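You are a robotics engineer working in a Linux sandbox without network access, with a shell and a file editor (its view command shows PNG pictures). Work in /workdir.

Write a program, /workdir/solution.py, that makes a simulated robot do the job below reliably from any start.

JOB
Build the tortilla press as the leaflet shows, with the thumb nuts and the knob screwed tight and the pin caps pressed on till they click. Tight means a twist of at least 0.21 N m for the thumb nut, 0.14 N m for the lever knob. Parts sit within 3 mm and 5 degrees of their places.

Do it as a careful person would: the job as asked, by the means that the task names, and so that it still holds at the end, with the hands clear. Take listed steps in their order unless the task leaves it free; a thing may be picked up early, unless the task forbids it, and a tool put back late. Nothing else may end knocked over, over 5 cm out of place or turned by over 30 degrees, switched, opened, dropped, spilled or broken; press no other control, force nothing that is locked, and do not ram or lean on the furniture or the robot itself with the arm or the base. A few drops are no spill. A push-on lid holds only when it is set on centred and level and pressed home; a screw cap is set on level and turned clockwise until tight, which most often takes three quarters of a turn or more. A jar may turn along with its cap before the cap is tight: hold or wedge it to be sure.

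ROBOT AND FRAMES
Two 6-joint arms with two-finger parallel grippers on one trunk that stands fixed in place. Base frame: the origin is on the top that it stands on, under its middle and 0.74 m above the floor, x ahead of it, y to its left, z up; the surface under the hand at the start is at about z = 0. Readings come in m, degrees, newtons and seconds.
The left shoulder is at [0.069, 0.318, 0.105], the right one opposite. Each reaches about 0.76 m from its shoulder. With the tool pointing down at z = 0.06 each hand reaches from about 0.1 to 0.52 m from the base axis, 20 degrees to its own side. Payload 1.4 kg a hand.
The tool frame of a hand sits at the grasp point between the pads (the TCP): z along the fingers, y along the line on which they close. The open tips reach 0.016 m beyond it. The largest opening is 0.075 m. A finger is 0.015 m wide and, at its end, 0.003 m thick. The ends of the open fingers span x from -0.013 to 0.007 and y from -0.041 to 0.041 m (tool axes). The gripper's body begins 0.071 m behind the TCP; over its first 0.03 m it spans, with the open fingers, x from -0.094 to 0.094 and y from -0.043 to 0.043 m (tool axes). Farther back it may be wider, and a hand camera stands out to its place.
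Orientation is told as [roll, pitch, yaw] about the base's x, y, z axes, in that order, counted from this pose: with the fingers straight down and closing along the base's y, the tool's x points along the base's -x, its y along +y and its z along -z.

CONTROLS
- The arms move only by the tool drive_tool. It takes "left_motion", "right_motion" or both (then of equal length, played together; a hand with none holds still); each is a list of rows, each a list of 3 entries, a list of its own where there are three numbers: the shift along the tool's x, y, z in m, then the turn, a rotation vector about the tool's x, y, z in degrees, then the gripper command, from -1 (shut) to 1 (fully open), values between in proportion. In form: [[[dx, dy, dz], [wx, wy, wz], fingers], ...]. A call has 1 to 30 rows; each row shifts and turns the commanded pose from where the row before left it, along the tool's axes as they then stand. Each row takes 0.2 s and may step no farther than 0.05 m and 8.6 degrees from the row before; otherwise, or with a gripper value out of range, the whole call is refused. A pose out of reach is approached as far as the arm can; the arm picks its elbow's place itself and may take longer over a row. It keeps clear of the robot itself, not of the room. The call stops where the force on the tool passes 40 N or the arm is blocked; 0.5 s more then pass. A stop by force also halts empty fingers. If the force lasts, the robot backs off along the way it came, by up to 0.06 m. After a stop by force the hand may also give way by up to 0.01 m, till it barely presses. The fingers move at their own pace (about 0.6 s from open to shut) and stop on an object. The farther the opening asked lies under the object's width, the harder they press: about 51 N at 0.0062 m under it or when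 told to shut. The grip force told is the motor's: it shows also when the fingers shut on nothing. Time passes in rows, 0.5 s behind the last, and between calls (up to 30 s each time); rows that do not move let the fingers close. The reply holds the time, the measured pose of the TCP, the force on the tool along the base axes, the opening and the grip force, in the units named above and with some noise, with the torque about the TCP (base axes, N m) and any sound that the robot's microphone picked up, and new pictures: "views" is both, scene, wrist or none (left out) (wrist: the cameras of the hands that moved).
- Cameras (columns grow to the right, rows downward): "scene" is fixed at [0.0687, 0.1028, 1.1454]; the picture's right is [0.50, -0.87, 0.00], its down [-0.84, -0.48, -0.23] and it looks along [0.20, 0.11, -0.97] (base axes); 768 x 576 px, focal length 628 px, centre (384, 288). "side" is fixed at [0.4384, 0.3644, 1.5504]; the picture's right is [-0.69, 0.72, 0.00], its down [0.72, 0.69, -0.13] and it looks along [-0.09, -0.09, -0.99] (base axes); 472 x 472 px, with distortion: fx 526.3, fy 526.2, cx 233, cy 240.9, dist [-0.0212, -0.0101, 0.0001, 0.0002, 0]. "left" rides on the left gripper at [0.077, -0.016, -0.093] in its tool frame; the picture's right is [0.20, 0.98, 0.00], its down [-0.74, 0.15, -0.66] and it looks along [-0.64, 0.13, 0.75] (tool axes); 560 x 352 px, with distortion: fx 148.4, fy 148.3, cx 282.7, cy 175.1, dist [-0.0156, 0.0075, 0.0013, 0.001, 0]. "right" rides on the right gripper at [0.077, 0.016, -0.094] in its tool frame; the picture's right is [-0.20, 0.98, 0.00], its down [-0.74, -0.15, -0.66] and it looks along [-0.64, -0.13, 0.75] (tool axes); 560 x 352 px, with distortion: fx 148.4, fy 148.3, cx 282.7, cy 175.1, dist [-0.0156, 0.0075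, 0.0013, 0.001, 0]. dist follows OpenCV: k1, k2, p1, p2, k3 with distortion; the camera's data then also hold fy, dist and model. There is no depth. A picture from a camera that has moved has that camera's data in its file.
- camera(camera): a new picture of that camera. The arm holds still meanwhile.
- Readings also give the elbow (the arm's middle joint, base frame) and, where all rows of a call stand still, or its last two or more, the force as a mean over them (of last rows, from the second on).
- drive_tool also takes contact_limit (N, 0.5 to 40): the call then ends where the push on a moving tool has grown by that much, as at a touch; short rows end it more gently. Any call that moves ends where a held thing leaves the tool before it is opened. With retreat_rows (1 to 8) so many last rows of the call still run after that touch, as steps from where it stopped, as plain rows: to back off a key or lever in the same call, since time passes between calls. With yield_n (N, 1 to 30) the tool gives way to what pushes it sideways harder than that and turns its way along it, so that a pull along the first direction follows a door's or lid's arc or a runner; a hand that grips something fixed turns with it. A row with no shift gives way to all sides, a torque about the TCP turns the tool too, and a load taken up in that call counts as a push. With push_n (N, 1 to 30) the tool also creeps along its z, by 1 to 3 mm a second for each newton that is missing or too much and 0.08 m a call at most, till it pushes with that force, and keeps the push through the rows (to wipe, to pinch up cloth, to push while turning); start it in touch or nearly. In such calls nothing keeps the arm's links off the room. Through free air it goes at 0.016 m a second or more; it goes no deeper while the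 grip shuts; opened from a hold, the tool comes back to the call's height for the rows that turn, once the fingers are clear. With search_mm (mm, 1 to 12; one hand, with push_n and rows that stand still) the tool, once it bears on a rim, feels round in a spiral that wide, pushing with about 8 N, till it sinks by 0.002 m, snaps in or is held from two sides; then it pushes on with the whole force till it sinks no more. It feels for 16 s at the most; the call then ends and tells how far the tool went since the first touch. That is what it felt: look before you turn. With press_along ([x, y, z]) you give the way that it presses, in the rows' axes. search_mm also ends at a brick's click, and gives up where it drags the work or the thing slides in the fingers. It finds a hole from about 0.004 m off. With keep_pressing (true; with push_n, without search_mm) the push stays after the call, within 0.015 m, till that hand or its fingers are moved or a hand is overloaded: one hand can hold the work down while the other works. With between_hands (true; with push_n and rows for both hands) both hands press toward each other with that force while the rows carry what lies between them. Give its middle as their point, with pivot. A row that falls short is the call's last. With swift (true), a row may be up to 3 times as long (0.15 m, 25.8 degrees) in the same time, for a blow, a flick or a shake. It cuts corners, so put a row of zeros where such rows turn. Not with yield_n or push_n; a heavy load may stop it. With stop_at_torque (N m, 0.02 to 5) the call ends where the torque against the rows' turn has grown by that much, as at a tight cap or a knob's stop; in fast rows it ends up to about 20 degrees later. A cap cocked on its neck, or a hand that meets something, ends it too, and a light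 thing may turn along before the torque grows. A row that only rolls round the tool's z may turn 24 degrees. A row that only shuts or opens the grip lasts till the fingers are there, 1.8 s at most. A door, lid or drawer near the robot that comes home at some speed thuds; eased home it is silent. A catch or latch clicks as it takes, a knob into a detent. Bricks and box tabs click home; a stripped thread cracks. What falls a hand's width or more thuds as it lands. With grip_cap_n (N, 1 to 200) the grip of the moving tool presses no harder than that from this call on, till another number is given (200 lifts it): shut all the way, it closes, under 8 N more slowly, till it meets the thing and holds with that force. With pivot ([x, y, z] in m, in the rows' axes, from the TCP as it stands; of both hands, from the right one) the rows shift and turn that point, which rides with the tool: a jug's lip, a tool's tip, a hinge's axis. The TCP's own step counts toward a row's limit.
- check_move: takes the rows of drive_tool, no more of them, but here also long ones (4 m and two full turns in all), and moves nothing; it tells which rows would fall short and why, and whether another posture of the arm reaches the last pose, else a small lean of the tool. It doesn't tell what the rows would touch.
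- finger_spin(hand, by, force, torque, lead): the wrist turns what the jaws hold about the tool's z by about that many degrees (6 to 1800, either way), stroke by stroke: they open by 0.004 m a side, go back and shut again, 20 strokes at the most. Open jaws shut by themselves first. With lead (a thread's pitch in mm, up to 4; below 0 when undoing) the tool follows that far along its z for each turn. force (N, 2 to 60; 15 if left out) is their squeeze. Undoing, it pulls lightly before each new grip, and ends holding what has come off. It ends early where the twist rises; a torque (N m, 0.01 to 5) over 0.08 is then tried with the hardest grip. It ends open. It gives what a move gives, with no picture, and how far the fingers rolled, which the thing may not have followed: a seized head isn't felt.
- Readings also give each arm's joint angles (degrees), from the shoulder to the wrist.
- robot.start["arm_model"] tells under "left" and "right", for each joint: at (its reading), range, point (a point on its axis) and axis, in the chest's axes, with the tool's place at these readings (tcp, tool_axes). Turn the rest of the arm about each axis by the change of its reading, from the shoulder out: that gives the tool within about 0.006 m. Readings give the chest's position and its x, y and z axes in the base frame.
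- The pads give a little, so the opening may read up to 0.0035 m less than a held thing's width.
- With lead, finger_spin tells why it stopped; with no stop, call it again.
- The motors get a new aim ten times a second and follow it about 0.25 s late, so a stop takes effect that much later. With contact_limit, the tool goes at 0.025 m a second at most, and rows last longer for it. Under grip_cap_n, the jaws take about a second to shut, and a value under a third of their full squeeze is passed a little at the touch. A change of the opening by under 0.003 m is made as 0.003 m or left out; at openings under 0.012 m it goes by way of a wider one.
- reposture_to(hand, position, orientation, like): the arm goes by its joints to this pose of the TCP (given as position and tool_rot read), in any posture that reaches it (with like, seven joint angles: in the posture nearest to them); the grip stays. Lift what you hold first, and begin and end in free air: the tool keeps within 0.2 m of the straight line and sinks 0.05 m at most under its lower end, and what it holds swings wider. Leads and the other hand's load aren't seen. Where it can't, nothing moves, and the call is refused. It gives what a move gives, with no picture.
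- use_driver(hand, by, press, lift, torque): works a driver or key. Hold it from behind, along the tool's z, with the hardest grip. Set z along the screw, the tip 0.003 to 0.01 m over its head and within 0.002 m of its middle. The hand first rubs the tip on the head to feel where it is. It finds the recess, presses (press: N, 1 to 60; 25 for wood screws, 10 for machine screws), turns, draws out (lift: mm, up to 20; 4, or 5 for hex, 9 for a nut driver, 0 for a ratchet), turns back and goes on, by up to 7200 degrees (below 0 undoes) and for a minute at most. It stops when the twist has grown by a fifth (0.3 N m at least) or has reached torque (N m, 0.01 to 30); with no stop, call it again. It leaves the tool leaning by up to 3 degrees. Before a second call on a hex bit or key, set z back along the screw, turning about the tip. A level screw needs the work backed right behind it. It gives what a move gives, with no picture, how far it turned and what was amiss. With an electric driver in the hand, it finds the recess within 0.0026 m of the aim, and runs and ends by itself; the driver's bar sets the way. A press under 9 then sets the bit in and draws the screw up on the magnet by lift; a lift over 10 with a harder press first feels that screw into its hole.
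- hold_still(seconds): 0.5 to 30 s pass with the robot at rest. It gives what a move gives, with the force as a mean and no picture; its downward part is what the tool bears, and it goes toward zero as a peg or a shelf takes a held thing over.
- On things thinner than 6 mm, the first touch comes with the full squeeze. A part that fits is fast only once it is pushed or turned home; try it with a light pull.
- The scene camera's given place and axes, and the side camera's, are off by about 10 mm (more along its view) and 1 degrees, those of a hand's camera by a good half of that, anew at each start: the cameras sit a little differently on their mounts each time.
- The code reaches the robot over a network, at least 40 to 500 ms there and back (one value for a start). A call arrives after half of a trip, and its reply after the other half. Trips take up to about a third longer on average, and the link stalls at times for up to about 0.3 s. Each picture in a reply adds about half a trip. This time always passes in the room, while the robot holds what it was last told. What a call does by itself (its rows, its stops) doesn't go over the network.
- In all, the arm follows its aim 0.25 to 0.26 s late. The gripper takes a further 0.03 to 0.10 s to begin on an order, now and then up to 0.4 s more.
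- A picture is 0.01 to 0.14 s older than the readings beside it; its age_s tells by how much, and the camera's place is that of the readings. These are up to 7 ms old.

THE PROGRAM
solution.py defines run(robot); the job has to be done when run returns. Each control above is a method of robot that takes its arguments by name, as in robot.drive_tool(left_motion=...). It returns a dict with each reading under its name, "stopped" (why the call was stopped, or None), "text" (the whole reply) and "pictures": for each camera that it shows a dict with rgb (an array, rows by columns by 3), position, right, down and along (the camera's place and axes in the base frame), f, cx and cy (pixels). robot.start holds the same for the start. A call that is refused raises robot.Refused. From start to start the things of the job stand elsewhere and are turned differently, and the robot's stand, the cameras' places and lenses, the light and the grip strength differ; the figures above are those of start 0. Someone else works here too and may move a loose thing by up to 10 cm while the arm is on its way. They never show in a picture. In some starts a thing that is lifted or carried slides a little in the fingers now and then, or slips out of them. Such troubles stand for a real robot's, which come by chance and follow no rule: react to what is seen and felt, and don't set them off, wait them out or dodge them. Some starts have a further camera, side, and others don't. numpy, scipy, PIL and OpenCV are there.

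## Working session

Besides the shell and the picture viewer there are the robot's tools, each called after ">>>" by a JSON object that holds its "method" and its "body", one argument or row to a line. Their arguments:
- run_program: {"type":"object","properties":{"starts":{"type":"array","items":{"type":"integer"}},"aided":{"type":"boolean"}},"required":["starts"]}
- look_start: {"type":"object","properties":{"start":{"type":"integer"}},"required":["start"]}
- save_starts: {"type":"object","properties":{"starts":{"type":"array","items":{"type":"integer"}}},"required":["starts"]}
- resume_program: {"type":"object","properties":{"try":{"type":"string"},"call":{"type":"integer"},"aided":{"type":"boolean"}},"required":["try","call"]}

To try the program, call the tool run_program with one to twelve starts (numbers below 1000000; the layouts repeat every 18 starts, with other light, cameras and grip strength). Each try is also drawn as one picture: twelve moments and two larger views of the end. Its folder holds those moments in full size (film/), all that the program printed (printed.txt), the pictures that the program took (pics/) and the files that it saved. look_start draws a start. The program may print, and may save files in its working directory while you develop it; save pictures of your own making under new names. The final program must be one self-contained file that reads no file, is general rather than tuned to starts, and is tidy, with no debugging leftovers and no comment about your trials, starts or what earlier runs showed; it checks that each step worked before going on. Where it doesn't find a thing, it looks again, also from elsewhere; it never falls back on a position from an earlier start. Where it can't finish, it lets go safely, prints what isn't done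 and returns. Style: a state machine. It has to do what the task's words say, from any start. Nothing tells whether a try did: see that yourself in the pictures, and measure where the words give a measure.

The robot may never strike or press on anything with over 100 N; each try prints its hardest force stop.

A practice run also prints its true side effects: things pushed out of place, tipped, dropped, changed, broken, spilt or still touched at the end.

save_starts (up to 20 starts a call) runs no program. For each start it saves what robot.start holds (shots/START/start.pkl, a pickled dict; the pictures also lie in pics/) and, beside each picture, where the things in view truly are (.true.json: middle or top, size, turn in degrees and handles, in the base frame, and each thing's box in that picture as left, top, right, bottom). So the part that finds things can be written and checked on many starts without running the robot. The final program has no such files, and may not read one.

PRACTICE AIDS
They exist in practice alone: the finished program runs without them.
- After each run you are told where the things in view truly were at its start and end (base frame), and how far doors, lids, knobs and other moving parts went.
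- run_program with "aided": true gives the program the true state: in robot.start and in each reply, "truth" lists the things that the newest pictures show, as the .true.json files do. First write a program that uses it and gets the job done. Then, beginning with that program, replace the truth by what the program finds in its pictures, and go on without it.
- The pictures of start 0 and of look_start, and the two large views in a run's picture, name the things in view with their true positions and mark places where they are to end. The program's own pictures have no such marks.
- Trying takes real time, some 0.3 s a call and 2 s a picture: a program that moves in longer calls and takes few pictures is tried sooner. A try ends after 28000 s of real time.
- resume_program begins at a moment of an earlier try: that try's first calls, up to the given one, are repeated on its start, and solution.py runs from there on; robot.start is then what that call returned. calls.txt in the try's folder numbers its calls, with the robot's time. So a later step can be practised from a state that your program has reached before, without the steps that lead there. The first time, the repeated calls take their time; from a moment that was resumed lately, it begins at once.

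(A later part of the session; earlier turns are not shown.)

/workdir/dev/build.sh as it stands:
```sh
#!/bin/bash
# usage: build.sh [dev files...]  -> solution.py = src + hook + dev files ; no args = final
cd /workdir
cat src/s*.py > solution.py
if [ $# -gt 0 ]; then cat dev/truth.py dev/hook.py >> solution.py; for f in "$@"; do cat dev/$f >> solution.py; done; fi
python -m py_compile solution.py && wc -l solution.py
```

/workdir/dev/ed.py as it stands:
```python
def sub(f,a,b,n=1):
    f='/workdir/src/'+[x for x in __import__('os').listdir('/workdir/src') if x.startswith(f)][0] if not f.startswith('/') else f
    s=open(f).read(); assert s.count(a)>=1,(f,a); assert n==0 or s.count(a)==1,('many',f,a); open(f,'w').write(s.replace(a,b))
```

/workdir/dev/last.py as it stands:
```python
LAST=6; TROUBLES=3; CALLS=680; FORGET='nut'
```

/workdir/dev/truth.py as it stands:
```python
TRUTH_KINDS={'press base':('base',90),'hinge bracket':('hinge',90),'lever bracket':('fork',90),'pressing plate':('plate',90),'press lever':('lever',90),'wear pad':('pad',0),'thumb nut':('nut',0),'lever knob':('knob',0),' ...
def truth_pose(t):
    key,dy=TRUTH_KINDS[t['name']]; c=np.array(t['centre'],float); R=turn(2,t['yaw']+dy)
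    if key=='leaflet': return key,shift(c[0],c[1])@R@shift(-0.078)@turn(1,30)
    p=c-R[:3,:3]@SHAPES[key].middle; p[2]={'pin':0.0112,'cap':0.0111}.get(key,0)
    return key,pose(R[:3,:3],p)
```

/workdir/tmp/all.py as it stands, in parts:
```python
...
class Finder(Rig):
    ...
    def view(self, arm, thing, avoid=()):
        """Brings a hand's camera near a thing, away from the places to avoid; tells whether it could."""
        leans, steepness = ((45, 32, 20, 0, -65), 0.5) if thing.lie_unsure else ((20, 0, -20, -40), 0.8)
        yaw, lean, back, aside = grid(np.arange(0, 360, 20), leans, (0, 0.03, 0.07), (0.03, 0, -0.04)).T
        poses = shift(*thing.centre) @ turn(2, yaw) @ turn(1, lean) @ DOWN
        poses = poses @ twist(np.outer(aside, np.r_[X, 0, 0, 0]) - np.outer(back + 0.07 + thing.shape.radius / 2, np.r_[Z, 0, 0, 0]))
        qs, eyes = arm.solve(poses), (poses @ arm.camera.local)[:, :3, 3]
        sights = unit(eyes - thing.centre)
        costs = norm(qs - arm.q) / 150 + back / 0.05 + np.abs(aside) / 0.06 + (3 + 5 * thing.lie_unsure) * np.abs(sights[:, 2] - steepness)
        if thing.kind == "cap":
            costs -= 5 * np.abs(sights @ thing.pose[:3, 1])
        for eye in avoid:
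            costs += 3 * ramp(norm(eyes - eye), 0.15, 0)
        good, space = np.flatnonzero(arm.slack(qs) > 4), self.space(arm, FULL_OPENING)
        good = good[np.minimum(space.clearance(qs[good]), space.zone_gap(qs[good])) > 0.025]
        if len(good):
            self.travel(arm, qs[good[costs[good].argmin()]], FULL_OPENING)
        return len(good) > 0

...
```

```bash
cd /workdir; cat dev/x16.py dev/hook.py; tail -30 runs/043_start89/log.txt | cut -c1-220
```

```text
# whole job with checkpoints at each tick_off / survey end
def _wrap(name):
    f=getattr(Job,name)
    def g(self):
        L('STATE',name,self.step.name); t0=time.process_time()
        try: r=f(self)
        except Trouble as e:
            L('TROUBLE',e); DEV['troubles']=DEV.get('troubles',0)+1
            if DEV['troubles']>=TROUBLES: L('ABORT'); checkpoint(self,self,'abort'); return None
            raise
        if DEV['calls']>CALLS: L('ABORT calls'); return None
        if name=='choose': m=self.move; L('MOVE',m.arm.name,round(m.cost,2),'relay' if m.is_relay else '',m.thing.centre/MM,'way',m.way,'grip',mmdeg(m.grip).round(0),f'{time.process_time()-t0:.1f}s')
        if name in('tick_off','survey','set_down','tighten') or (name=='fit' and self.step.kind in SCREWED+('cap',)): checkpoint(self,self,f'{name} done={self.done}')
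        if name=='finish': self.picture('scene'); [self.picture(a.name) for a in self.arms]
        if name=='tick_off' and self.done>=LAST: return None
        return r
    setattr(Job,name,g)
for _n in 'survey tick_off choose fetch put_away hand_over set_down fit refit tighten press review recover finish give_up'.split(): _wrap(_n)
def _after(cls,name,report):
    f=getattr(cls,name)
    def g(self,*a,**k):
        t0=time.process_time(); r=f(self,*a,**k); report(self,r,time.process_time()-t0,*a,**k); return r
    setattr(cls,name,g)
_after(Finder,'watch',lambda s,r,t,arm,*a,**k:L('WATCH',arm.name,r,(inv(s.base.pose)@arm.camera.pose)[:3,3]/MM,f'{t:.1f}s'))
_after(Hands,'short_of',lambda s,r,t,arm,T,way:L('WORK',round(r/MM,1),mmdeg(inv(T@arm.held.local)@arm.held.pose)))
_after(Hands,'work_in',lambda s,r,t,*a:L('SHORT',round(r/MM,1)))
_after(Fitter,'screw',lambda s,r,t,th,arm,ax,g,sw:L('SCREWED',arm.name,sw,'lean',round(np.degrees(np.arccos(-g[2,2])))))
_after(Hands,'stroke',lambda s,r,t,arm,th,*a:L('STROKE',a[-1],r[0],round(heading(r[1])),r[1][:3,3]/MM,'left',round(s.thread_left(th)/MM,1)))
_after(Fitter,'take_again',lambda s,r,t,thing,*a:L('RETAKEN',thing.kind))
_after(Finder,'tell_lie',lambda s,r,t,p,v,th:L('LIE',r,th.kind,th.lie,th.lie_proofs,'el',round(np.degrees(np.arcsin(unit(v.pose[:3,3]-th.centre)[2]))),'d',round(norm(v.pose[:3,3]-th.centre)/MM),f'{t:.1f}s'))
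_sits=sits
def sits(thing,T,above=0.0):
    r=_sits(thing,T,above); k=HANDLING[thing.kind].keys; who=sys._getframe(1).f_code.co_name
    if who in('insert','check_seat') or not r: L('SITS',who,r,round(norm(apply(inv(T)@thing.pose,k)-k).max()/MM,1),mmdeg(inv(T)@thing.pose))
    return r
_look=Finder.look
def look(self,arm,*w,**k):
    r=_look(self,arm,*w,**k)
    if sys._getframe(1).f_code.co_name=='review':
        st=[s for s in LEAFLET if s.kind==w[0].kind][0]; L('ASIDE',arm.name,r,apply(inv(self.base.pose@st.seat)@w[0].pose,HANDLING[st.kind].keys)[:,1]/MM)
    return r
Finder.look=look
def run(robot):
    job=restore(robot)
    if job is None: job=Job(robot); state=job.survey
    else:
        if 'base' not in vars(job):
            job.base=job.fitted['base']; job.snaps=0; job.tight=False
            for n,a in(('wear pad','plate'),('knob','lever')):
                if n in job.fitted: job.fitted[n].hand_to(job.fitted[a])
        job.attempts=0; state=job.next_step; vars(job).setdefault('upset',{globals().get('FORGET')})
        for t in job.loose(globals().get('FORGET')): job.forget(t)
        if job.done==len(LEAFLET): job.done-=1; job.tight=True
    try: job.run(state)
    except Exception:
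        import traceback; traceback.print_exc(file=_LOG); _LOG.flush(); raise

# ======================= development hook =======================
import os,sys,pickle,time,glob
np.set_printoptions(precision=2,suppress=True,linewidth=200)
_LOG=open('log.txt','w') if 'runs' in os.getcwd() else sys.stdout
DEV=dict(calls=0,pic=0,last=None,im=None,t=0)
def L(*a):
    print(f"[{DEV['calls']} {DEV['t']:.0f}s]",*a,file=_LOG); _LOG.flush()
def mmdeg(T): d=untwist(T); return np.r_[d[:3]/MM,d[3:]/DEG]
_call=Rig.call
def call(self,control,**kw):
    DEV['calls']+=1
    p0=[a.hand.pose for a in self.arms]; r=_call(self,control,**kw); DEV['t']=r['t']
    if 'views' in kw:
        i=int('right_motion' in kw); a=self.arms[i]; _save_view(self,a.name,r); L('picture',a.name,f'crept {apart(p0[i],a.hand.pose)[0]/MM:.1f}',r['stopped'] or '')
    else:
        s=control
        for a in self.arms:
            if a.name+'_motion' in kw or kw.get('hand')==a.name:
                s+=f" {a.name[0]} n={len(kw.get(a.name+'_motion',[]))} p={a.hand.pose[:3,3]/MM} lag={(a.as_read(a.q)[:3,3]-a.as_read(a.aim-(a.command(a.q)-a.q))[:3,3])/MM} dq={a.q-a.aim} F={r[a.name+'_wrist_force']} M={r[a.name+'_wrist_torque']} w={a.width/MM:.1f}/{r[a.name+'_finger_force']}"
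                with open('joints.txt','a') as f: print(a.name,len(kw.get(a.name+'_motion',[])),-sum(f[2][2] for f in a.joints.load)/9.81,int(a.aim_known),*a.q,*a.aim,*r[a.name+'_wrist_force'],*r[a.name+'_wrist_torque'],file=f)
        extra=[l for l in r['text'].split('\n') if not l.startswith(('left_','right_','left joints allow','right joints allow','t:','chest','stops so far'))]
        L(s,{k:v for k,v in kw.items() if 'motion' not in k and control!='reposture_to'} or '',r['stopped'] or '',' | '.join(extra)[:300])
    return r
Rig.call=call
def _save_view(self,camera,r):
    with open(f"view{DEV['calls']:04d}.pkl",'wb') as f: pickle.dump(dict(camera=camera,data={k:v for k,v in r['pictures'][camera].items() if k!='rgb'},truth=r.get('truth'),arms={a.name:(a.q,a.width,a.camera.pose,a.hand.pose,a.held and self.things.index(a.held)) for a in self.arms},things=[(t.kind,t.pose,t.parent is not None) for t in self.things]),f)
    DEV['truth']=r.get('truth')
def picture(self,camera):
    DEV['calls']+=1; r=self.robot.camera(camera=camera); _save_view(self,camera,r); return Picture(r['pictures'][camera])
Rig.picture=picture
def _flush():
    if DEV['im'] is not None: cv2.imwrite(DEV['name'],DEV['im'][...,::-1],[cv2.IMWRITE_JPEG_QUALITY,88])
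_observe=Rig.observe
_fit_shape=fit_shape
def fit_shape(*a):
    f=_fit_shape(*a); DEV.setdefault('fits',[]).append(f); DEV['args']=a; return f
def observe(self,picture,viewer,thing,*a,**k):
    before=inv(viewer.pose)@thing.pose; t0=time.process_time(); DEV['fits']=[]
    fit=_observe(self,picture,viewer,thing,*a,**k); raw=fit or DEV['fits'][0]; _,shape,_,_,hidden=DEV['args']
    T=inv(viewer.pose)@thing.pose
    if DEV['last'] is not picture:
        DEV['last']=picture; DEV['im']=cv2.resize(picture.rgb,None,fx=2,fy=2,interpolation=cv2.INTER_CUBIC); DEV['name']=f"ov{DEV['calls']:04d}_{picture.size[0]}.jpg"
    U=T if fit or not raw else before@twist(raw.offset)
    i,_=picture.outline(shape,U,hidden,gap=2)
    for u in picture.project(apply(U,shape.rounded(i,inv(U)[:3,3]))): cv2.circle(DEV['im'],(int((u[0]*2+.5)*8),int((u[1]*2+.5)*8)),5,(0,255,0) if fit else (255,0,255),-1,cv2.LINE_AA,3)
    _flush()
    P=self.belief.relation(viewer,thing)[2]
    L('   see',thing.kind,('OK' if fit is DEV['fits'][0] else 'MOVED') if fit else 'NO',' '.join(f'{r.score:.2f}/{r.size:.0f}' if r else '-' for r in DEV['fits']),'d',mmdeg(inv(before)@U).round(1),'sd',np.sqrt(np.diag(P))/np.r_[[MM]*3,[DEG]*3],f'{time.process_time()-t0:.2f}s')
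    return fit
Rig.observe=observe
def _aided_things(rig,leaflet=None):
    for t in rig.robot.start['truth']:
        k,T=truth_pose(t)
        if k!='leaflet': add_thing(rig,k,T)
    if leaflet: add_thing(rig,'leaflet',shift(*leaflet[:2])@turn(2,leaflet[2])@shift(-0.0965)@turn(1,27),8)
def add_thing(rig,k,T,mm=2):
    th=Thing(rig.belief,k,T,spread(0.01,0.01)); th.blur(th.looseness((mm,mm,0.15),(0.05,0.05,mm*0.6))); rig.things.append(th); return th
def truth_report(rig,*kinds):
    for t in rig.reply.get('truth',[]):
        k,T=truth_pose(t)
        if k in kinds: L('TRUTH',{a:b for a,b in t.items() if a not in('box',)})
class _P(pickle.Pickler):
    def persistent_id(self,o):
        if o is DEV.get('robot'): return 'robot'
        if isinstance(o,type) and globals().get(o.__name__) is o and o.__module__==__name__: return 'class:'+o.__name__
        return None
class _U(pickle.Unpickler):
    def persistent_load(self,i): return DEV['robot'] if i=='robot' else globals()[i[6:]]
def checkpoint(obj,rig,tag=''):
    rig.call('hold_still',seconds=0.5); DEV['robot']=rig.robot; keep=rig.reply; rig.reply={k:v for k,v in keep.items() if k!='pictures'}
    with open(f"cp{DEV['calls']:04d}_{DEV['t']:.2f}.pkl",'wb') as f: _P(f).dump((DEV['calls'],obj))
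    rig.reply=keep; L('CHECKPOINT',tag)
def restore(robot):
    if robot.start['t']<0.5: return None
    DEV['robot']=robot; start=os.getcwd().split('_')[-1]
    files=sorted(f for f in glob.glob(f"/workdir/runs/*_{start}/cp*.pkl") if abs(float(f.split('_')[-1][:-4])-robot.start['t'])<0.011)
    DEV['calls'],obj=_U(open(files[-1],'rb')).load(); [setattr(a.joints,'load',[]) for a in obj.arms if not isinstance(a.joints.load,list)]; L('restored',files[-1]); return obj
_drive=Rig.drive
def drive(self,plans,**o):
    q0={a:(a.q.copy(),a.aim.copy()) for a in plans}
    st=_drive(self,plans,**o)
    if st and 'torque' not in st:
        for a,p in plans.items():
            L('PLAN from',q0[a][0].round(1),'now',a.q.round(1)); [L('  row',i+1,x[0].round(1),(a.as_read(x[0])[:3,3]/MM).round(0)) for i,x in enumerate(p[:30])]
    return st
Rig.drive=drive
_forget=Finder.forget
def forget(self,t): L('FORGET',t.kind,t.centre/MM); _forget(self,t)
Finder.forget=forget
_scan=Finder.scan
def scan(self,*a,**k):
    before=list(self.missing); t0=time.process_time(); _scan(self,*a,**k)
    L('SCAN found',[(t.kind,(t.centre[:2]/MM).round().tolist()) for t in self.things if t in before],'missing',[t.kind for t in self.missing],f'{time.process_time()-t0:.1f}s')
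Finder.scan=scan

_permits=Rig.permits
def permits(self,arm,qs):
    DEV['calls']+=1; r=self.robot.check_move(**{arm.name+'_motion':rows_for(arm,[(q,arm.opening) for q in qs])}); L('ASK',arm.name,qs[-1].round(),r['text'][:120]); return 'fall short' not in r['text']
Rig.permits=permits
[689 1395s] ASK left [-31. -38.  64.  59.   6. -50.] left hand would fall short: row 15, 16 (row 15: the arm would meet the robot's body; short by 0.023 m and 2.0 degrees; n
[690 1395s] ASK left [-31. -38.  64.  59.   6. -50.] left hand would fall short: row 15, 16 (row 15: the arm would meet the robot's body; short by 0.023 m and 2.0 degrees; n
[691 1395s] ASK left [-23. -28.  61.  59.  -1. -41.] left hand would fall short: row 15, 16 (row 15: the arm would meet the robot's body; short by 0.011 m and 1.0 degrees; n
[692 1395s] ASK left [-23. -28.  61.  59.  -1. -41.] left hand would fall short: row 15, 16 (row 15: the arm would meet the robot's body; short by 0.011 m and 1.0 degrees; n
[693 1395s] ASK left [-23. -28.  61.  59.  -1. -41.] left hand would fall short: row 15, 16 (row 15: the arm would meet the robot's body; short by 0.011 m and 1.0 degrees; n
[694 1395s] ASK left [-23. -28.  61.  59.  -1. -41.] left hand would fall short: row 15, 16 (row 15: the arm would meet the robot's body; short by 0.011 m and 1.0 degrees; n
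[695 1395s] ASK left [-33. -37.  64.  58.   4. -37.] left hand would fall short: row 15, 16 (row 15: the arm would meet the robot's body; short by 0.012 m and 1.0 degrees; n
[696 1395s] ASK left [-33. -37.  64.  58.   4. -37.] left hand would fall short: row 15, 16 (row 15: the arm would meet the robot's body; short by 0.012 m and 1.0 degrees; n
[697 1395s] ASK left [-27. -26.  60.  58.  -1. -31.] every row is in reach
[698 1395s] ASK left [-27. -26.  60.  58.  -1. -31.] every row is in reach
[699 1395s] ASK left [-27. -26.  60.  58.  -1. -31.] every row is in reach
[700 1395s] ASK left [-27. -26.  60.  58.  -1. -31.] every row is in reach
[700 1395s] MOVE left 29.66 relay [127.61 222.56   7.51] way [0. 0. 1.] grip [  0.  -0.  -2.   0.  -0. 180.] 5.7s
[700 1395s] STATE fetch thumb nut 4
[701 1403s] drive_tool l n=22 p=[137.99 225.88  60.24] lag=[10.28  3.11  6.96] dq=[ 0.14 -0.94 -1.74  0.5   2.72 -1.09] F=[2.2, 3.1, 10.8] M=[0.11, -0.76, 0.2] w=41.3/1.7   head pan, tilt: [16.9, 53.9]
[702 1404s] picture left crept 0.2 
[702 1404s]    see base OK 0.40/326 d [-0.4 -0.6 -1.1  0.   0.1 -0. ] sd [0.36 0.37 0.46 0.12 0.12 0.12] 0.10s
[702 1404s]    see pin OK 0.40/18 d [ 0.2 -0.1 -0.1 -0.   0.  -0. ] sd [0.5  0.33 0.55 0.12 0.13 0.26] 0.03s
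[702 1404s]    see cap OK 0.29/38 d [-0.1  0.  -0.3  0.   0.  -0. ] sd [0.46 0.29 0.47 0.12 0.13 0.58] 0.03s
[702 1404s] FORGET nut [127.6  222.54   7.51]
[703 1405s] picture left crept 0.1 
[703 1405s]    see base OK 0.41/324 d [-0.1  0.  -0.1  0.   0.   0. ] sd [0.32 0.28 0.37 0.1  0.12 0.1 ] 0.10s
[703 1405s]    see plate OK 0.52/185 d [-0.  -0.1  0.1 -0.  -0.  -0. ] sd [0.38 0.54 0.37 0.11 0.08 0.1 ] 0.06s
[703 1405s]    see pad OK 0.49/110 d [ 0.2  0.  -0.8 -0.  -0.1 -0. ] sd [0.36 0.25 0.26 0.07 0.1  0.12] 0.04s
[703 1405s]    see pin OK 0.44/18 d [ 0. -0. -0. -0. -0. -0.] sd [0.38 0.25 0.28 0.07 0.1  0.25] 0.04s
[703 1405s]    see knob OK 0.53/54 d [-0.  -0.  -0.2  0.   0.  -0. ] sd [0.38 0.28 0.32 0.07 0.1  0.22] 0.03s
[703 1405s]    see cap OK 0.32/40 0.33/41 0.35/37 d [ 0.  0. -0.  0.  0. -0.] sd [0.29 0.21 0.22 0.07 0.1  0.57] 0.13s
[703 1405s]    see cap OK 0.41/21 0.40/22 0.47/32 d [-0. -0. -0.  0.  0. -0.] sd [0.3  0.23 0.24 0.07 0.1  0.52] 0.08s
[703 1405s] SCAN found [] missing ['nut'] 0.7s
[703 1405s] ABORT calls
```

```bash
cd /workdir/dev; python - <<'E'
from ed import *
sub('s09', "((45, 32, 20, 0, -65), 0.5) if thing.lie_unsure", "((-15, -25, -35, -45), 0.5) if thing.lie_unsure")
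E
cd /workdir; bash dev/build.sh last.py x16.py; cat src/s10* src/s11*
```

```text
3160 solution.py
# ---------------------------------------------------------------------------------------------
# Choosing hands, grips and places
# ---------------------------------------------------------------------------------------------

HOVER = 0.035
WIDE, NARROW = 0.014, 0.007
STROKE_STEP = 12
SNAP_FORCE = 18.0
FURTHER_RELAY = 12.0

# grip: the hand in the thing's frame. way: along which it leaves. place: where the thing goes.
Move = namedtuple("Move", "cost arm thing grip way place is_relay")
Strokes = namedtuple("Strokes", "cost arm axis grip sweep")
Options = namedtuple("Options", "poses ways costs")


def cheapest(poses, ways, costs):
    """Keeps the cheapest option in each row."""
    rows, best = np.arange(len(costs)), costs.argmin(1)
    return Options(poses[rows, best], np.broadcast_to(ways, costs.shape + (3,))[rows, best], costs[rows, best])


def yielding(arm, qs, way):
    """A cost for how far the aims must lie beyond the hand to press along way."""
    aims = qs + joint_torques(qs, [(6, PINCH, way * SNAP_FORCE)]) * (1 / NM_PER_DEGREE + arm.joints.sag)
    lead = norm((chain(aims)[-1] - chain(qs)[-1])[:, :3, 3])
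    return 2 * (lead / 0.1) ** 2 + 5 * ramp(arm.slack(aims), 2, -4)


class Planner(Finder):
    def room(self, arm, opening, without, alone=False):
        """An empty hand's space with the other arm parked, or left out."""
        space, other = self.space(arm, opening, without, carrying=False), self.other(arm)
        space.other = None if alone else other.balls(self.parking(other), FULL_OPENING)
        return space

    def rate_picks(self, arm, thing, T, ask=False, tumbled=False):
        """For each grip, the best way to take a thing lying at T: from above, or about along the fingers."""
        how = HANDLING[thing.kind]
        space = self.room(arm, how.width + WIDE, [] if tumbled else [thing])
        grips, extras = map(np.array, zip(*(TUMBLED_GRIPS[thing.kind] if tumbled else how.grips)))
        poses = T @ how.turns @ grips[:, None]
        backs = unit(np.maximum(-poses[..., :3, 2], (-1, -1, 0.65)))
        poses, ways = np.concatenate([poses, poses], 1), np.concatenate([np.broadcast_to(Z, backs.shape), backs], 1)
        costs = space.rate(poses, ways, HOVER) + 2 * (1 - ways[..., 2])
        if ask:
            costs[self.barred(space, poses, ways, costs + extras[:, None])] = np.inf
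        return cheapest(poses, ways, costs)

    def barred(self, space, poses, ways, costs):
        """Which picks to drop: those near an arm's foot, but for a few that the robot says it allows."""
        arm, near, allowed = space.arm, np.isfinite(costs), 0
        qs = arm.solve(raised(poses[near][:, None], (HOVER, HOVER / 2, 0), ways[near][:, None]))
        near[near.copy()] = np.minimum(space.zone_gap(qs[:, 0]), space.zone_gap(qs[:, -1])) < 0.022
        worth = near & (costs < costs[~near].min(initial=np.inf))
        for i in np.argsort(np.where(worth, costs, np.inf), None)[:min(worth.sum(), 30)]:
            i = np.unravel_index(i, costs.shape)
            for each in self.arms:
                self.park(each)
            if abs(arm.opening - space.opening) > 1 * MM:
                self.set_fingers(arm, space.opening)
            outward = unit(min(((poses[i] - mount)[:3, 3] * (1, 1, 0) for mount in MOUNTS.values()), key=norm))
            hover, grip = arm.solve(raised(raised(poses[i], (HOVER, 0), ways[i]), -0.003, outward))
            outside = space.nudged(hover, outward * 0.08)
            stations = [arm.q, OVERLOOK + SWIVEL * outside[0] / 2, outside]
            if self.permits(arm, [*np.linspace(*stations[:2], 8)[1:], *np.linspace(*stations[1:], 8)[1:], hover, grip]):
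                near[i], allowed = False, allowed + 1
                if allowed == 4:
                    break
        return near

    def rate_puts(self, arm, thing, T, pin=None):
        """For each grip, the best way to bring a thing to T.

        A close fit needs a bent elbow, and a cap the other hand on its pin.
        """
        how = HANDLING[thing.kind]
        poses, way = T @ how.seat_turns @ grip_poses(thing.kind)[:, None], T[:3, :3] @ how.way
        costs = self.room(arm, how.width + NARROW, [thing], pin).rate(poses, way, how.travel)
        good = np.isfinite(costs)
        if thing.kind in SWIVELLING:
            elbows = np.minimum(*(arm.solve(raised(poses[good], height))[:, 2] for height in (0, how.travel)))
            costs[good] += 8 * ramp(elbows, -35, -62) ** 2
        if pin:
            costs[good] += self.rate_pairs(arm, poses[good], pin)[1].min(0, initial=np.inf)
        return cheapest(poses, way, costs)

    def rate_holds(self, arm, thing):
        """The ways to take hold of a pin's head or a cap where it sits."""
        space = self.room(arm, HANDLING[thing.kind].width + WIDE, [thing], alone=True)
        poses = thing.pose @ ANY_ROLL @ np.array([grip.pose for grip in HOLDS[thing.kind]])[:, None]
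        costs = space.rate(poses, -poses[..., :3, 2], HOVER)
        return poses[np.isfinite(costs)], costs[np.isfinite(costs)]

    def rate_pairs(self, arm, poses, pin):
        """The other hand's holds on a pin, and the cost of each with each of this hand's poses at the cap."""
        other, way = self.other(arm), pin.pose[:3, 1]
        if not len(poses) or arm.side * way[1] > 0:
            return [], np.zeros((0, len(poses)))
        holds, costs = self.rate_holds(other, pin)
        if not len(holds):
            return [], np.zeros((0, len(poses)))
        qs, other_qs = arm.solve(poses), other.solve(holds)
        balls, (others, radii) = arm.balls(qs, 0.03), other.balls(other_qs, 0.03)
        gaps = np.array([ball_clearance(*balls, centres, radii) for centres in others])
        costs = (costs + yielding(other, other_qs, -way))[:, None] + yielding(arm, qs, way)
        return holds, np.where(gaps > 0.004, costs + 3 * ramp(gaps, 0.025, 0) ** 2, np.inf)

    def plan_move(self, things, T, pin=None):
        """The best move of one of things to T, or else to a place from which it can go on to T."""
        puts = {arm: self.rate_puts(arm, things[0], T, pin) for arm in self.arms}
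        picks = {(thing, arm): self.rate_picks(arm, thing, thing.pose, ask=True) for thing in things for arm in self.arms}
        move = min((self.join(arm, thing, picks[thing, arm], puts[arm]) for thing, arm in picks),
                   key=lambda move: move.cost)
        if move.cost > 4 + min(options.costs.min() for options in puts.values()):
            for thing in things:
                relay = self.plan_relay(thing, {arm: picks[thing, arm] for arm in self.arms}, puts)
                move = relay if relay and relay.cost + 2 < move.cost else move
        if move.cost > 100:
            raise Trouble(f"no grip takes the {things[0].kind} to its place")
        return move

    def join(self, arm, thing, picks, puts):
        costs = picks.costs + puts.costs + grip_costs(thing.kind)
        i = costs.argmin()
        grip = inv(thing.pose) @ picks.poses[i]
        return Move(costs[i], arm, thing, grip, picks.ways[i], puts.poses[i] @ inv(grip), False)

    def plan_regrip(self, thing):
        """The best grip on a part where it sits."""
        picks = {arm: self.rate_picks(arm, thing, thing.pose) for arm in self.arms}
        move = min((self.join(arm, thing, picks[arm], picks[arm]) for arm in self.arms), key=lambda move: move.cost)
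        if move.cost > 100:
            raise Trouble(f"no hand can take the {thing.kind} again")
        return move

    def vacant_spots(self, thing):
        """Poses at which a thing could lie on the table, and how far from everything else."""
        cells = grid(np.arange(80) * 0.01, np.arange(-100, 100) * 0.01, [0.005])
        gaps = np.minimum((self.walls - cells @ WALL_WAYS.T).min(1), cells[:, 0])
        for shape, T in [(t.shape, t.pose) for t in self.things if t is not thing] + [(STAND, np.eye(4))]:
            for height in (0, 0.03):
                gaps = np.minimum(gaps, shape_distance(shape, apply(inv(T), cells + Z * height)))
        random = np.random.default_rng(len(self.belief.frames) + int(self.reply["t"]))
        spots = stands(random.uniform((0.05, -0.7, 0), (0.62, 0.7, 360), (12000, 3))) @ GUISES[thing.kind][0].lying
        body = grid(*(np.linspace(a, b, 2 + int((b - a) / 0.02)) for a, b in zip(thing.shape.low[:2], thing.shape.high)), [0])
        i, j = np.moveaxis(np.rint(apply(spots, body)[..., :2] / 0.01).astype(int), -1, 0)
        room = gaps.reshape(80, 200)[np.clip(i, 0, 79), np.clip(j + 100, 0, 199)].min(1)
        return spots[room > 0.015], room[room > 0.015]

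    def plan_relay(self, thing, picks, puts):
        """A move to a free place on the table, where some hand can take the thing anew."""
        spots, room = self.vacant_spots(thing)
        puts = {arm: options._replace(costs=np.minimum(options.costs, options.costs.min() + FURTHER_RELAY))
                for arm, options in puts.items()}
        turns = HANDLING[thing.kind].turns
        poses = turns[turns[:, 2, 2] > 0.99][::1 + len(turns) // 12] @ grip_poses(thing.kind)[:, None]
        spots, room = (values[:300000 // poses[..., 0, 0].size] for values in (spots, room))
        first, second = [], []
        for arm in self.arms:
            into, tools = inv(arm.foot.pose), spots[:, None, None] @ poses
            slack = np.minimum(*(arm.slack(unchain(into @ shift(z=z) @ tools) - arm.joints.offsets) for z in (0, HOVER)))
            costs = 2 * ramp(slack.max(2), 12, 0) ** 2 + 1e3 * (slack.max(2) < 3) + grip_costs(thing.kind)
            first.append((costs + picks[arm].costs).min(1))
            second.append((costs + puts[arm].costs).min(1))
        extras = 2 * ramp(room, 0.045, 0.01) ** 2 + 2 * norm(spots[:, :3, 3] - thing.centre)
        hopes = np.min(first, 0) + np.min(second, 0) + extras
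        best = None
        for i in np.argsort(hopes)[:25]:
            if hopes[i] > (best.cost - 0.7 if best else 100):
                break
            there = {arm: self.rate_picks(arm, thing, spots[i]) for arm in self.arms}
            move = min((self.join(arm, thing, picks[arm], there[arm]) for arm in self.arms), key=lambda m: m.cost)
            cost = move.cost + extras[i] + min(self.join(arm, thing, there[arm], puts[arm]).cost for arm in self.arms)
            if cost < (best.cost if best else 100):
                best = move._replace(cost=cost, is_relay=True)
        return best

    def plan_set_down(self, arm):
        """The move that puts what a hand holds upright on a free place near by, if there is one."""
        thing, how = arm.held, HANDLING[arm.held.kind]
        spots, room = self.vacant_spots(thing)
        costs = 2 * ramp(room, 0.045, 0.01) ** 2 + 5 * norm(spots[:, :3, 3] - thing.centre)
        poses = spots[:, None] @ how.turns[::1 + len(how.turns) // 12] @ inv(thing.local)
        costs = np.where((arm.slack(arm.solve(poses)) > 8) & (poses[..., 2, 2] < -0.4), costs[:, None], np.inf)
        likeliest = costs.argsort(None)[:300]
        poses, costs = poses.reshape(-1, 4, 4)[likeliest], costs.ravel()[likeliest]
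        costs += self.room(arm, how.width + WIDE, [thing]).rate(poses, Z, HOVER)
        if np.isfinite(costs).any():
            return Move(costs.min(), arm, thing, inv(thing.local), Z, poses[costs.argmin()] @ thing.local, True)
        return None

    def plan_righting(self, thing):
        """The best grip on a part that has tumbled."""
        moves = []
        for arm in self.arms:
            poses, ways, costs = self.rate_picks(arm, thing, thing.pose, ask=True, tumbled=True)
            costs = costs + 2 * (1 + poses[:, 2, 2]) + [grip.cost for grip in TUMBLED_GRIPS[thing.kind]]
            i = costs.argmin()
            moves.append(Move(costs[i], arm, thing, inv(thing.pose) @ poses[i], ways[i], thing.pose, True))
        move = min(moves, key=lambda move: move.cost)
        if move.cost > 100:
            raise Trouble(f"no hand can take the tumbled {thing.kind}")
        return move

    def plan_hand_over(self, arm):
        """A posture in which a hand offers its part, and the grip by which the other hand can take it there."""
        thing, other, how = arm.held, self.other(arm), HANDLING[arm.held.kind]
        random, poses = np.random.default_rng(int(self.reply["t"])), np.tile(shift(), (6000, 1, 1))
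        poses[:, :3, :3] = Rotation.from_quat(random.normal(size=(len(poses), 4))).as_matrix()
        poses[:, :3, 3] = random.uniform((0.22, -0.12, 0.12), (0.45, 0.12, 0.26), (len(poses), 3))
        qs = arm.solve(poses)
        qs = qs[arm.slack(qs) > 10][:300]
        qs = qs[self.space(arm).clearance(qs) > 0.03]
        grips = how.turns @ grip_poses(thing.kind)[:, None]
        in_reach = other.slack(other.solve((arm.frames(qs)[-1] @ thing.local)[:, None, None] @ grips)) > 8
        plans = []
        for q in qs[np.argsort(-in_reach.sum((1, 2)))[:40]]:
            with arm.supposing(q):
                poses, space = thing.pose @ grips, self.space(other, how.width + WIDE, [thing])
                costs = space.rate(poses, -poses[..., :3, 2], HOVER) + 3 * grip_costs(thing.kind)[:, None]
                plans.append((costs.min(), q, grips.reshape(-1, 4, 4)[costs.argmin()]))
        cost, q, grip = min(plans, key=lambda plan: plan[0], default=(np.inf, None, None))
        if cost > 100:
            raise Trouble(f"the hands cannot pass the {thing.kind} over")
        return q, grip

    def plan_strokes(self, thing, T):
        """The hand and grip that can turn a part at its seat T farthest in one stroke."""
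        plans = []
        for arm in self.arms:
            axes, grips = T @ turn(2, -np.arange(0, 360, STROKE_STEP)), grip_poses(thing.kind)
            space = self.room(arm, HANDLING[thing.kind].width + WIDE, [thing])
            poses = axes @ grips[:, None]
            costs = space.rate(poses, Z, 0.02)
            costs[np.isfinite(costs)] += 3 * (space.zone_gap(arm.solve(poses[np.isfinite(costs)])) < 0.02)
            for limit, extra in ((2.6, 0), (6, 10)):
                runs = np.stack([np.roll(costs < limit, -k, 1) for k in range(len(axes))], -1).cumprod(-1).sum(-1)
                for grip, run, cost in zip(grips, runs, grip_costs(thing.kind)):
                    sweep = min(run.max() - 1, 15) * STROKE_STEP
                    if sweep > 0:
                        start = (run.argmax() + (run.max() - 1 - sweep // STROKE_STEP) // 2) % len(axes)
                        plans.append(Strokes(200 / sweep + cost + extra, arm, axes[start], grip, sweep))
        if not plans:
            raise Trouble(f"no hand can turn the {thing.kind}")
        return min(plans, key=lambda plan: plan.cost)


# ---------------------------------------------------------------------------------------------
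# Picking, placing, pressing and screwing
# ---------------------------------------------------------------------------------------------

FULL_GRIP, LIGHT_GRIP = 200, {"nut": 25, "knob": 19}
SEATED, TIGHT = 0.17, {"nut": 0.3, "knob": 0.2}
WIGGLE = (0.4, -0.4, 0.4, -0.4, 0.4, -0.4, 0.35, -0.25, 0.12, 0)
LEAD, HARDEST_PUSH = 0.012, 6


class Hands(Planner):
    def drive(self, plans, **options):
        stopped = super().drive(plans, **options)
        for arm in self.arms:
            if arm.held and arm.width < (min(HANDLING[arm.held.kind].widths) - 8) * MM:
                thing = self.unload(arm, None)
                self.forget(thing)
                raise Trouble(f"the {thing.kind} slipped out of the fingers")
        return stopped

    def feel(self, arm, thing):
        """Checks that the shut fingers have the thing between them."""
        misses = arm.width / MM - np.array(HANDLING[thing.kind].widths)
        if not np.any((misses > -5) & (misses < 3)):
            raise Trouble(f"the fingers closed to {arm.width:.4f} m on the {thing.kind}")

    def unload(self, arm, parent):
        thing, arm.held, arm.joints.load = arm.held, None, []
        thing.hand_to(parent)
        return thing

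    def close_in(self, arm, thing, grip, way, distance):
        """From that far off along way, looks once more and brings the open fingers round a thing."""
        self.settle(arm, raised(thing.pose @ grip, 0.8 * distance, way), 2 * MM, tries=2)
        self.look(arm, thing)
        if self.slide(arm, raised(thing.pose @ grip, 0.003, way)):
            raise Trouble(f"the hand met something on its way to the {thing.kind}")
        self.settle(arm, thing.pose @ grip, 1 * MM, tries=3)

    def squeeze(self, arm, thing):
        if self.drive({arm: [(arm.aim, SHUT)] * 2}, grip_cap_n=FULL_GRIP):
            raise Trouble("the fingers were stopped")
        if arm.width < (min(HANDLING[thing.kind].widths) - 12) * MM and thing is not self.other(arm).held:
            self.forget(thing)
        self.feel(arm, thing)

    def grasp(self, arm, thing, grip, way):
        """Takes a thing into the hand, from the hover over it."""
        self.close_in(arm, thing, grip, way, HOVER)
        self.squeeze(arm, thing)
        slip = untwist(inv(arm.hand.pose) @ thing.pose @ grip) * (1, 0, 1, 0, 1, 0)
        thing.put(arm.hand, twist(slip) @ inv(squared(grip)), spread(0.01, 0.01))
        thing.blur(thing.looseness((0.8, 0.3, 0.6), (0.7, 1.5, 0.7), arm.hand.pose @ shift(z=0.008)))
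        centre = apply(thing.local, CENTRES_OF_MASS.get(thing.kind, thing.shape.middle))
        arm.held, arm.joints.load = thing, [(6, centre, MASSES[thing.kind] * GRAVITY)]
        thing.lie, thing.lie_proofs = 0, None

    def take_hold(self, arm, thing, grip):
        """Grips a pin's head or a cap where it sits."""
        way = -(thing.pose @ grip)[:3, 2]
        thing.blur(spread((0.3, 3, 0.3), (0.5, 5, 0.5)))
        self.travel(arm, self.reach(arm, raised(thing.pose @ grip, HOVER, way)), HANDLING[thing.kind].width + WIDE)
        self.look(arm, thing, thing.parent)
        self.close_in(arm, thing, grip, way, HOVER)
        self.squeeze(arm, thing)

    def let_go(self, arm, parent=None):
        """Eases off and opens the fingers a little."""
        if arm.held:
            self.unload(arm, parent)
        plan = self.rows_through(arm, [arm.q], 0.01)
        aim = plan[-1][0]
        self.drive({arm: plan + [(aim, arm.opening)] + [(aim, min(arm.width + NARROW + 1 * MM, FULL_OPENING))] * 2})

    def draw_off(self, arm, way):
        """Moves straight out along way or, where that is cramped, along the way with the most room and headroom."""
        aside = [unit(ring(disc(1, corners=8), slope)) for slope in (1, 0.15)]
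        ways = np.vstack([way, Z, -arm.hand.pose[:3, 2], *aside])
        poses = raised(arm.hand.pose, np.linspace(0, HOVER, 8)[1:], ways[:, None])
        qs = arm.solve(np.concatenate([poses, raised(poses[:, -1:], 0.03)], 1))
        reached = np.cumprod(arm.slack(qs) > 0, 1) > 0
        scores = np.full(reached.shape, -1 * MM)
        scores[reached] = np.minimum(self.space(arm).clearance(qs[reached]), 2 * MM)
        best = (scores[:, :-1].sum(1) + 0.05 * scores[:, -1] + 6 * MM * (np.arange(len(ways)) == 0)).argmax()
        if reached[best, 0] and self.slide(arm, poses[best][reached[best, :-1]][-1]):
            raise Trouble(f"the {arm.name} hand did not come free")

    def holding_at(self, arm, T):
        return T @ inv(arm.held.local)

    def align(self, arm, viewers, anchor, seat, *guides):
        """Looks and corrects until the held part stands at seat in anchor's frame."""
        for _ in range(4):
            for viewer in viewers:
                self.look(viewer, arm.held, anchor, *guides)
            T = self.holding_at(arm, anchor.pose @ seat)
            if self.miss(arm, T) < 0.7 * MM:
                return
            self.settle(arm, T, 0.7 * MM, tries=3)

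    def wiggle_to(self, arm, T, push=None):
        """Goes over to a pose near by under a fading wiggle; may push with a force as well."""
        q = self.reach(arm, T)
        shares = np.minimum(np.arange(1, len(WIGGLE) + 1) / 6, 1)
        aims = arm.aim + np.outer(shares, arm.command(q, push) - arm.aim) + np.outer(WIGGLE, quiet_dither(q))
        return self.drive({arm: [(aim, arm.opening) for aim in aims]})

    def short_of(self, arm, T, way):
        """How far the held part's keys have yet to go along way until the hand is at T."""
        keys = apply(arm.held.local, HANDLING[arm.held.kind].keys)
        return ((apply(T, keys) - apply(arm.hand.pose, keys)) @ way).max()

    def work_in(self, arm, T, way, rim):
        """Works the held part along way until the hand is at T; tells how far short it stays.

        Stuck on the rim, which lies that far before T, it taps round about; past it, it pushes harder.
        What the other hand gives way, if it holds the counterpart, is not counted as gained.
        """
        other, key = self.other(arm), apply(arm.held.local, HANDLING[arm.held.kind].keys[0])
        taps, stood = list(T @ arm.held.local @ TAPS[arm.held.kind] @ inv(arm.held.local)), other.hand.pose

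        def still_to_go():
            return self.short_of(arm, T, way) + (other.hand.pose - stood)[:3, 3] @ way

        force, short = 0.0, still_to_go()
        while short > 1 * MM:
            aimed = max(short - LEAD, 0 if arm.held.kind in SWIVELLING else -0.002)
            if self.wiggle_to(arm, raised(T, aimed, -way), force * way):
                break
            before, short = short, still_to_go()
            on_rim = short > rim - max(0.0025, rim / 7)
            if before - short > 0.003 and short - aimed < 0.0055:
                force = max(force - 1, 0)
            elif short < 0.0025 or (on_rim and not taps) or (force == HARDEST_PUSH and before - short < 1 * MM):
                break
            elif on_rim:
                lag = apply(T, key) - apply(arm.hand.pose, key)
                T, force = raised(taps.pop(0), 0.6, np.clip(lag - way * (lag @ way), -0.003, 0.003)), 0.0
                self.wiggle_to(arm, raised(T, max(rim, short) + 0.003, -way))
                short = still_to_go()
            else:
                force = min(force + 1.5, HARDEST_PUSH)
        return short

    def press_together(self, pushes):
        """Pushes each hand along its way, harder and harder, until a snap is heard."""
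        postures, snaps = {arm: arm.q for arm in pushes}, self.snaps

        def lean_in(force, rows):
            aims = {arm: arm.command(postures[arm], way * force) for arm, way in pushes.items()}
            rows = max(rows, *(int(np.abs(aims[arm] - arm.aim).sum() / 6) + 1 for arm in pushes))
            shares = np.r_[np.arange(1, rows + 1) / rows, 1, 1]
            return self.drive({arm: [(arm.aim + (aims[arm] - arm.aim) * share, arm.opening) for share in shares]
                               for arm in pushes})

        for force in (5, 10, 13, 15, 17, 19, 21):
            if lean_in(force, 4) or self.snaps > snaps:
                break
        lean_in(0, 8)

    def swing(self, arm, axis, grip, start, end, stride):
        """The aims that turn the hand about the z of axis from one angle to another."""
        angles = np.linspace(start, end, 1 + max(1, int(np.ceil(abs(end - start) / stride))))[1:]
        return [arm.command(q) for q in self.reach(arm, axis @ turn(2, angles) @ grip)]

    def stroke(self, arm, thing, axis, grip, sweep, slowly):
        """Grips and turns clockwise; tells whether the torque rose, and the pose that it turned axis to.

        A quick stroke grips so lightly that the fingers slip before the thread can strip.
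        """
        if slowly:
            sweep, stride, options = min(sweep, 56), 2, dict(stop_at_torque=TIGHT[thing.kind], grip_cap_n=FULL_GRIP)
        else:
            stride, options = 15, dict(stop_at_torque=SEATED, grip_cap_n=LIGHT_GRIP[thing.kind], swift=True)
        aims = [arm.aim] + self.swing(arm, axis, grip, 0, -sweep, stride)
        stopped = self.drive({arm: [(aim, SHUT) for aim in aims]}, **options)
        self.feel(arm, thing)
        return "torque" in (stopped or ""), inv(axis) @ arm.hand.pose @ inv(grip)

    def swing_back(self, arm, thing, axis, grip, angle, lead):
        """Opens and turns back, aiming ahead by lead for the joints' friction; gives the lead for next time."""
        aims = [arm.aim] * 2 + [aim + lead for aim in self.swing(arm, axis, grip, -angle, 0, 18)]
        if self.drive({arm: [(aim, HANDLING[thing.kind].width + WIDE) for aim in aims]}, swift=True):
            raise Trouble(f"the hand met something round the {thing.kind}")
        return np.clip(lead + 0.7 * (self.reach(arm, axis @ grip) - arm.q), -STICTION, STICTION)
```

>>> {"method": "resume_program", "body": {
  "try": "042_start89",
  "call": 405,
  "aided": true
}}

```text
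start 89: the program ran to its end; ended at 1136 s after 61 calls; force stops 1, the hardest at 48 N; side effects: none; picture: runs/044_start89/film.png
truly, at the start (base frame, m): press base middle [0.361, 0.238, 0.021], turned -93.0 degrees; hinge bracket middle [0.187, 0.519, 0.025], turned -30.0 degrees; lever bracket middle [0.136, -0.068, 0.046], turned 97.0 degrees; pressing plate middle [0.454, 0.619, 0.031], turned 2.0 degrees; pivot pin middle [0.329, 0.42, 0.011], turned 25.0 degrees; wear pad middle [0.354, -0.06, 0.009], turned -18.0 degrees; press lever middle [0.367, -0.238, 0.017], turned -126.0 degrees; pivot pin middle [0.389, 0.411, 0.011], turned 25.0 degrees; thumb nut middle [0.136, 0.189, 0.008], turned -96.0 degrees; thumb nut middle [0.451, 0.461, 0.008], turned -73.0 degrees; thumb nut middle [0.479, 0.045, 0.008], turned -172.0 degrees; thumb nut middle [0.267, 0.04, 0.008], turned -105.0 degrees; pin cap middle [0.356, 0.078, 0.011], turned -20.0 degrees; pin cap middle [0.402, 0.072, 0.011], turned -40.0 degrees; lever knob middle [0.496, -0.048, 0.017], turned -126.0 degrees; pin rest middle [0.357, 0.405, 0.007], turned -98.0 degrees
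truly, at the end (base frame, m): press base middle [0.361, 0.238, 0.021], turned -93.0 degrees; hinge bracket middle [0.479, 0.233, 0.051], turned -94.0 degrees; lever bracket middle [0.243, 0.245, 0.072], turned -93.0 degrees; pressing plate middle [0.454, 0.619, 0.031], turned 2.0 degrees; pivot pin middle [0.329, 0.42, 0.011], turned 25.0 degrees; wear pad middle [0.354, -0.06, 0.009], turned -18.0 degrees; press lever middle [0.367, -0.238, 0.017], turned -126.0 degrees; pivot pin middle [0.389, 0.411, 0.011], turned 25.0 degrees; thumb nut middle [0.135, 0.232, 0.008], turned 88.0 degrees; thumb nut middle [0.24, 0.188, 0.037], turned -171.0 degrees; thumb nut middle [0.482, 0.3, 0.037], turned -165.0 degrees; thumb nut middle [0.246, 0.301, 0.037], turned -24.0 degrees; pin cap middle [0.356, 0.078, 0.011], turned -20.0 degrees; pin cap middle [0.402, 0.072, 0.011], turned -40.0 degrees; lever knob middle [0.496, -0.048, 0.017], turned -126.0 degrees; pin rest middle [0.357, 0.405, 0.007], turned -98.0 degrees
thumb nut 4: the left hand met something
thumb nut 4: the left hand met something
```

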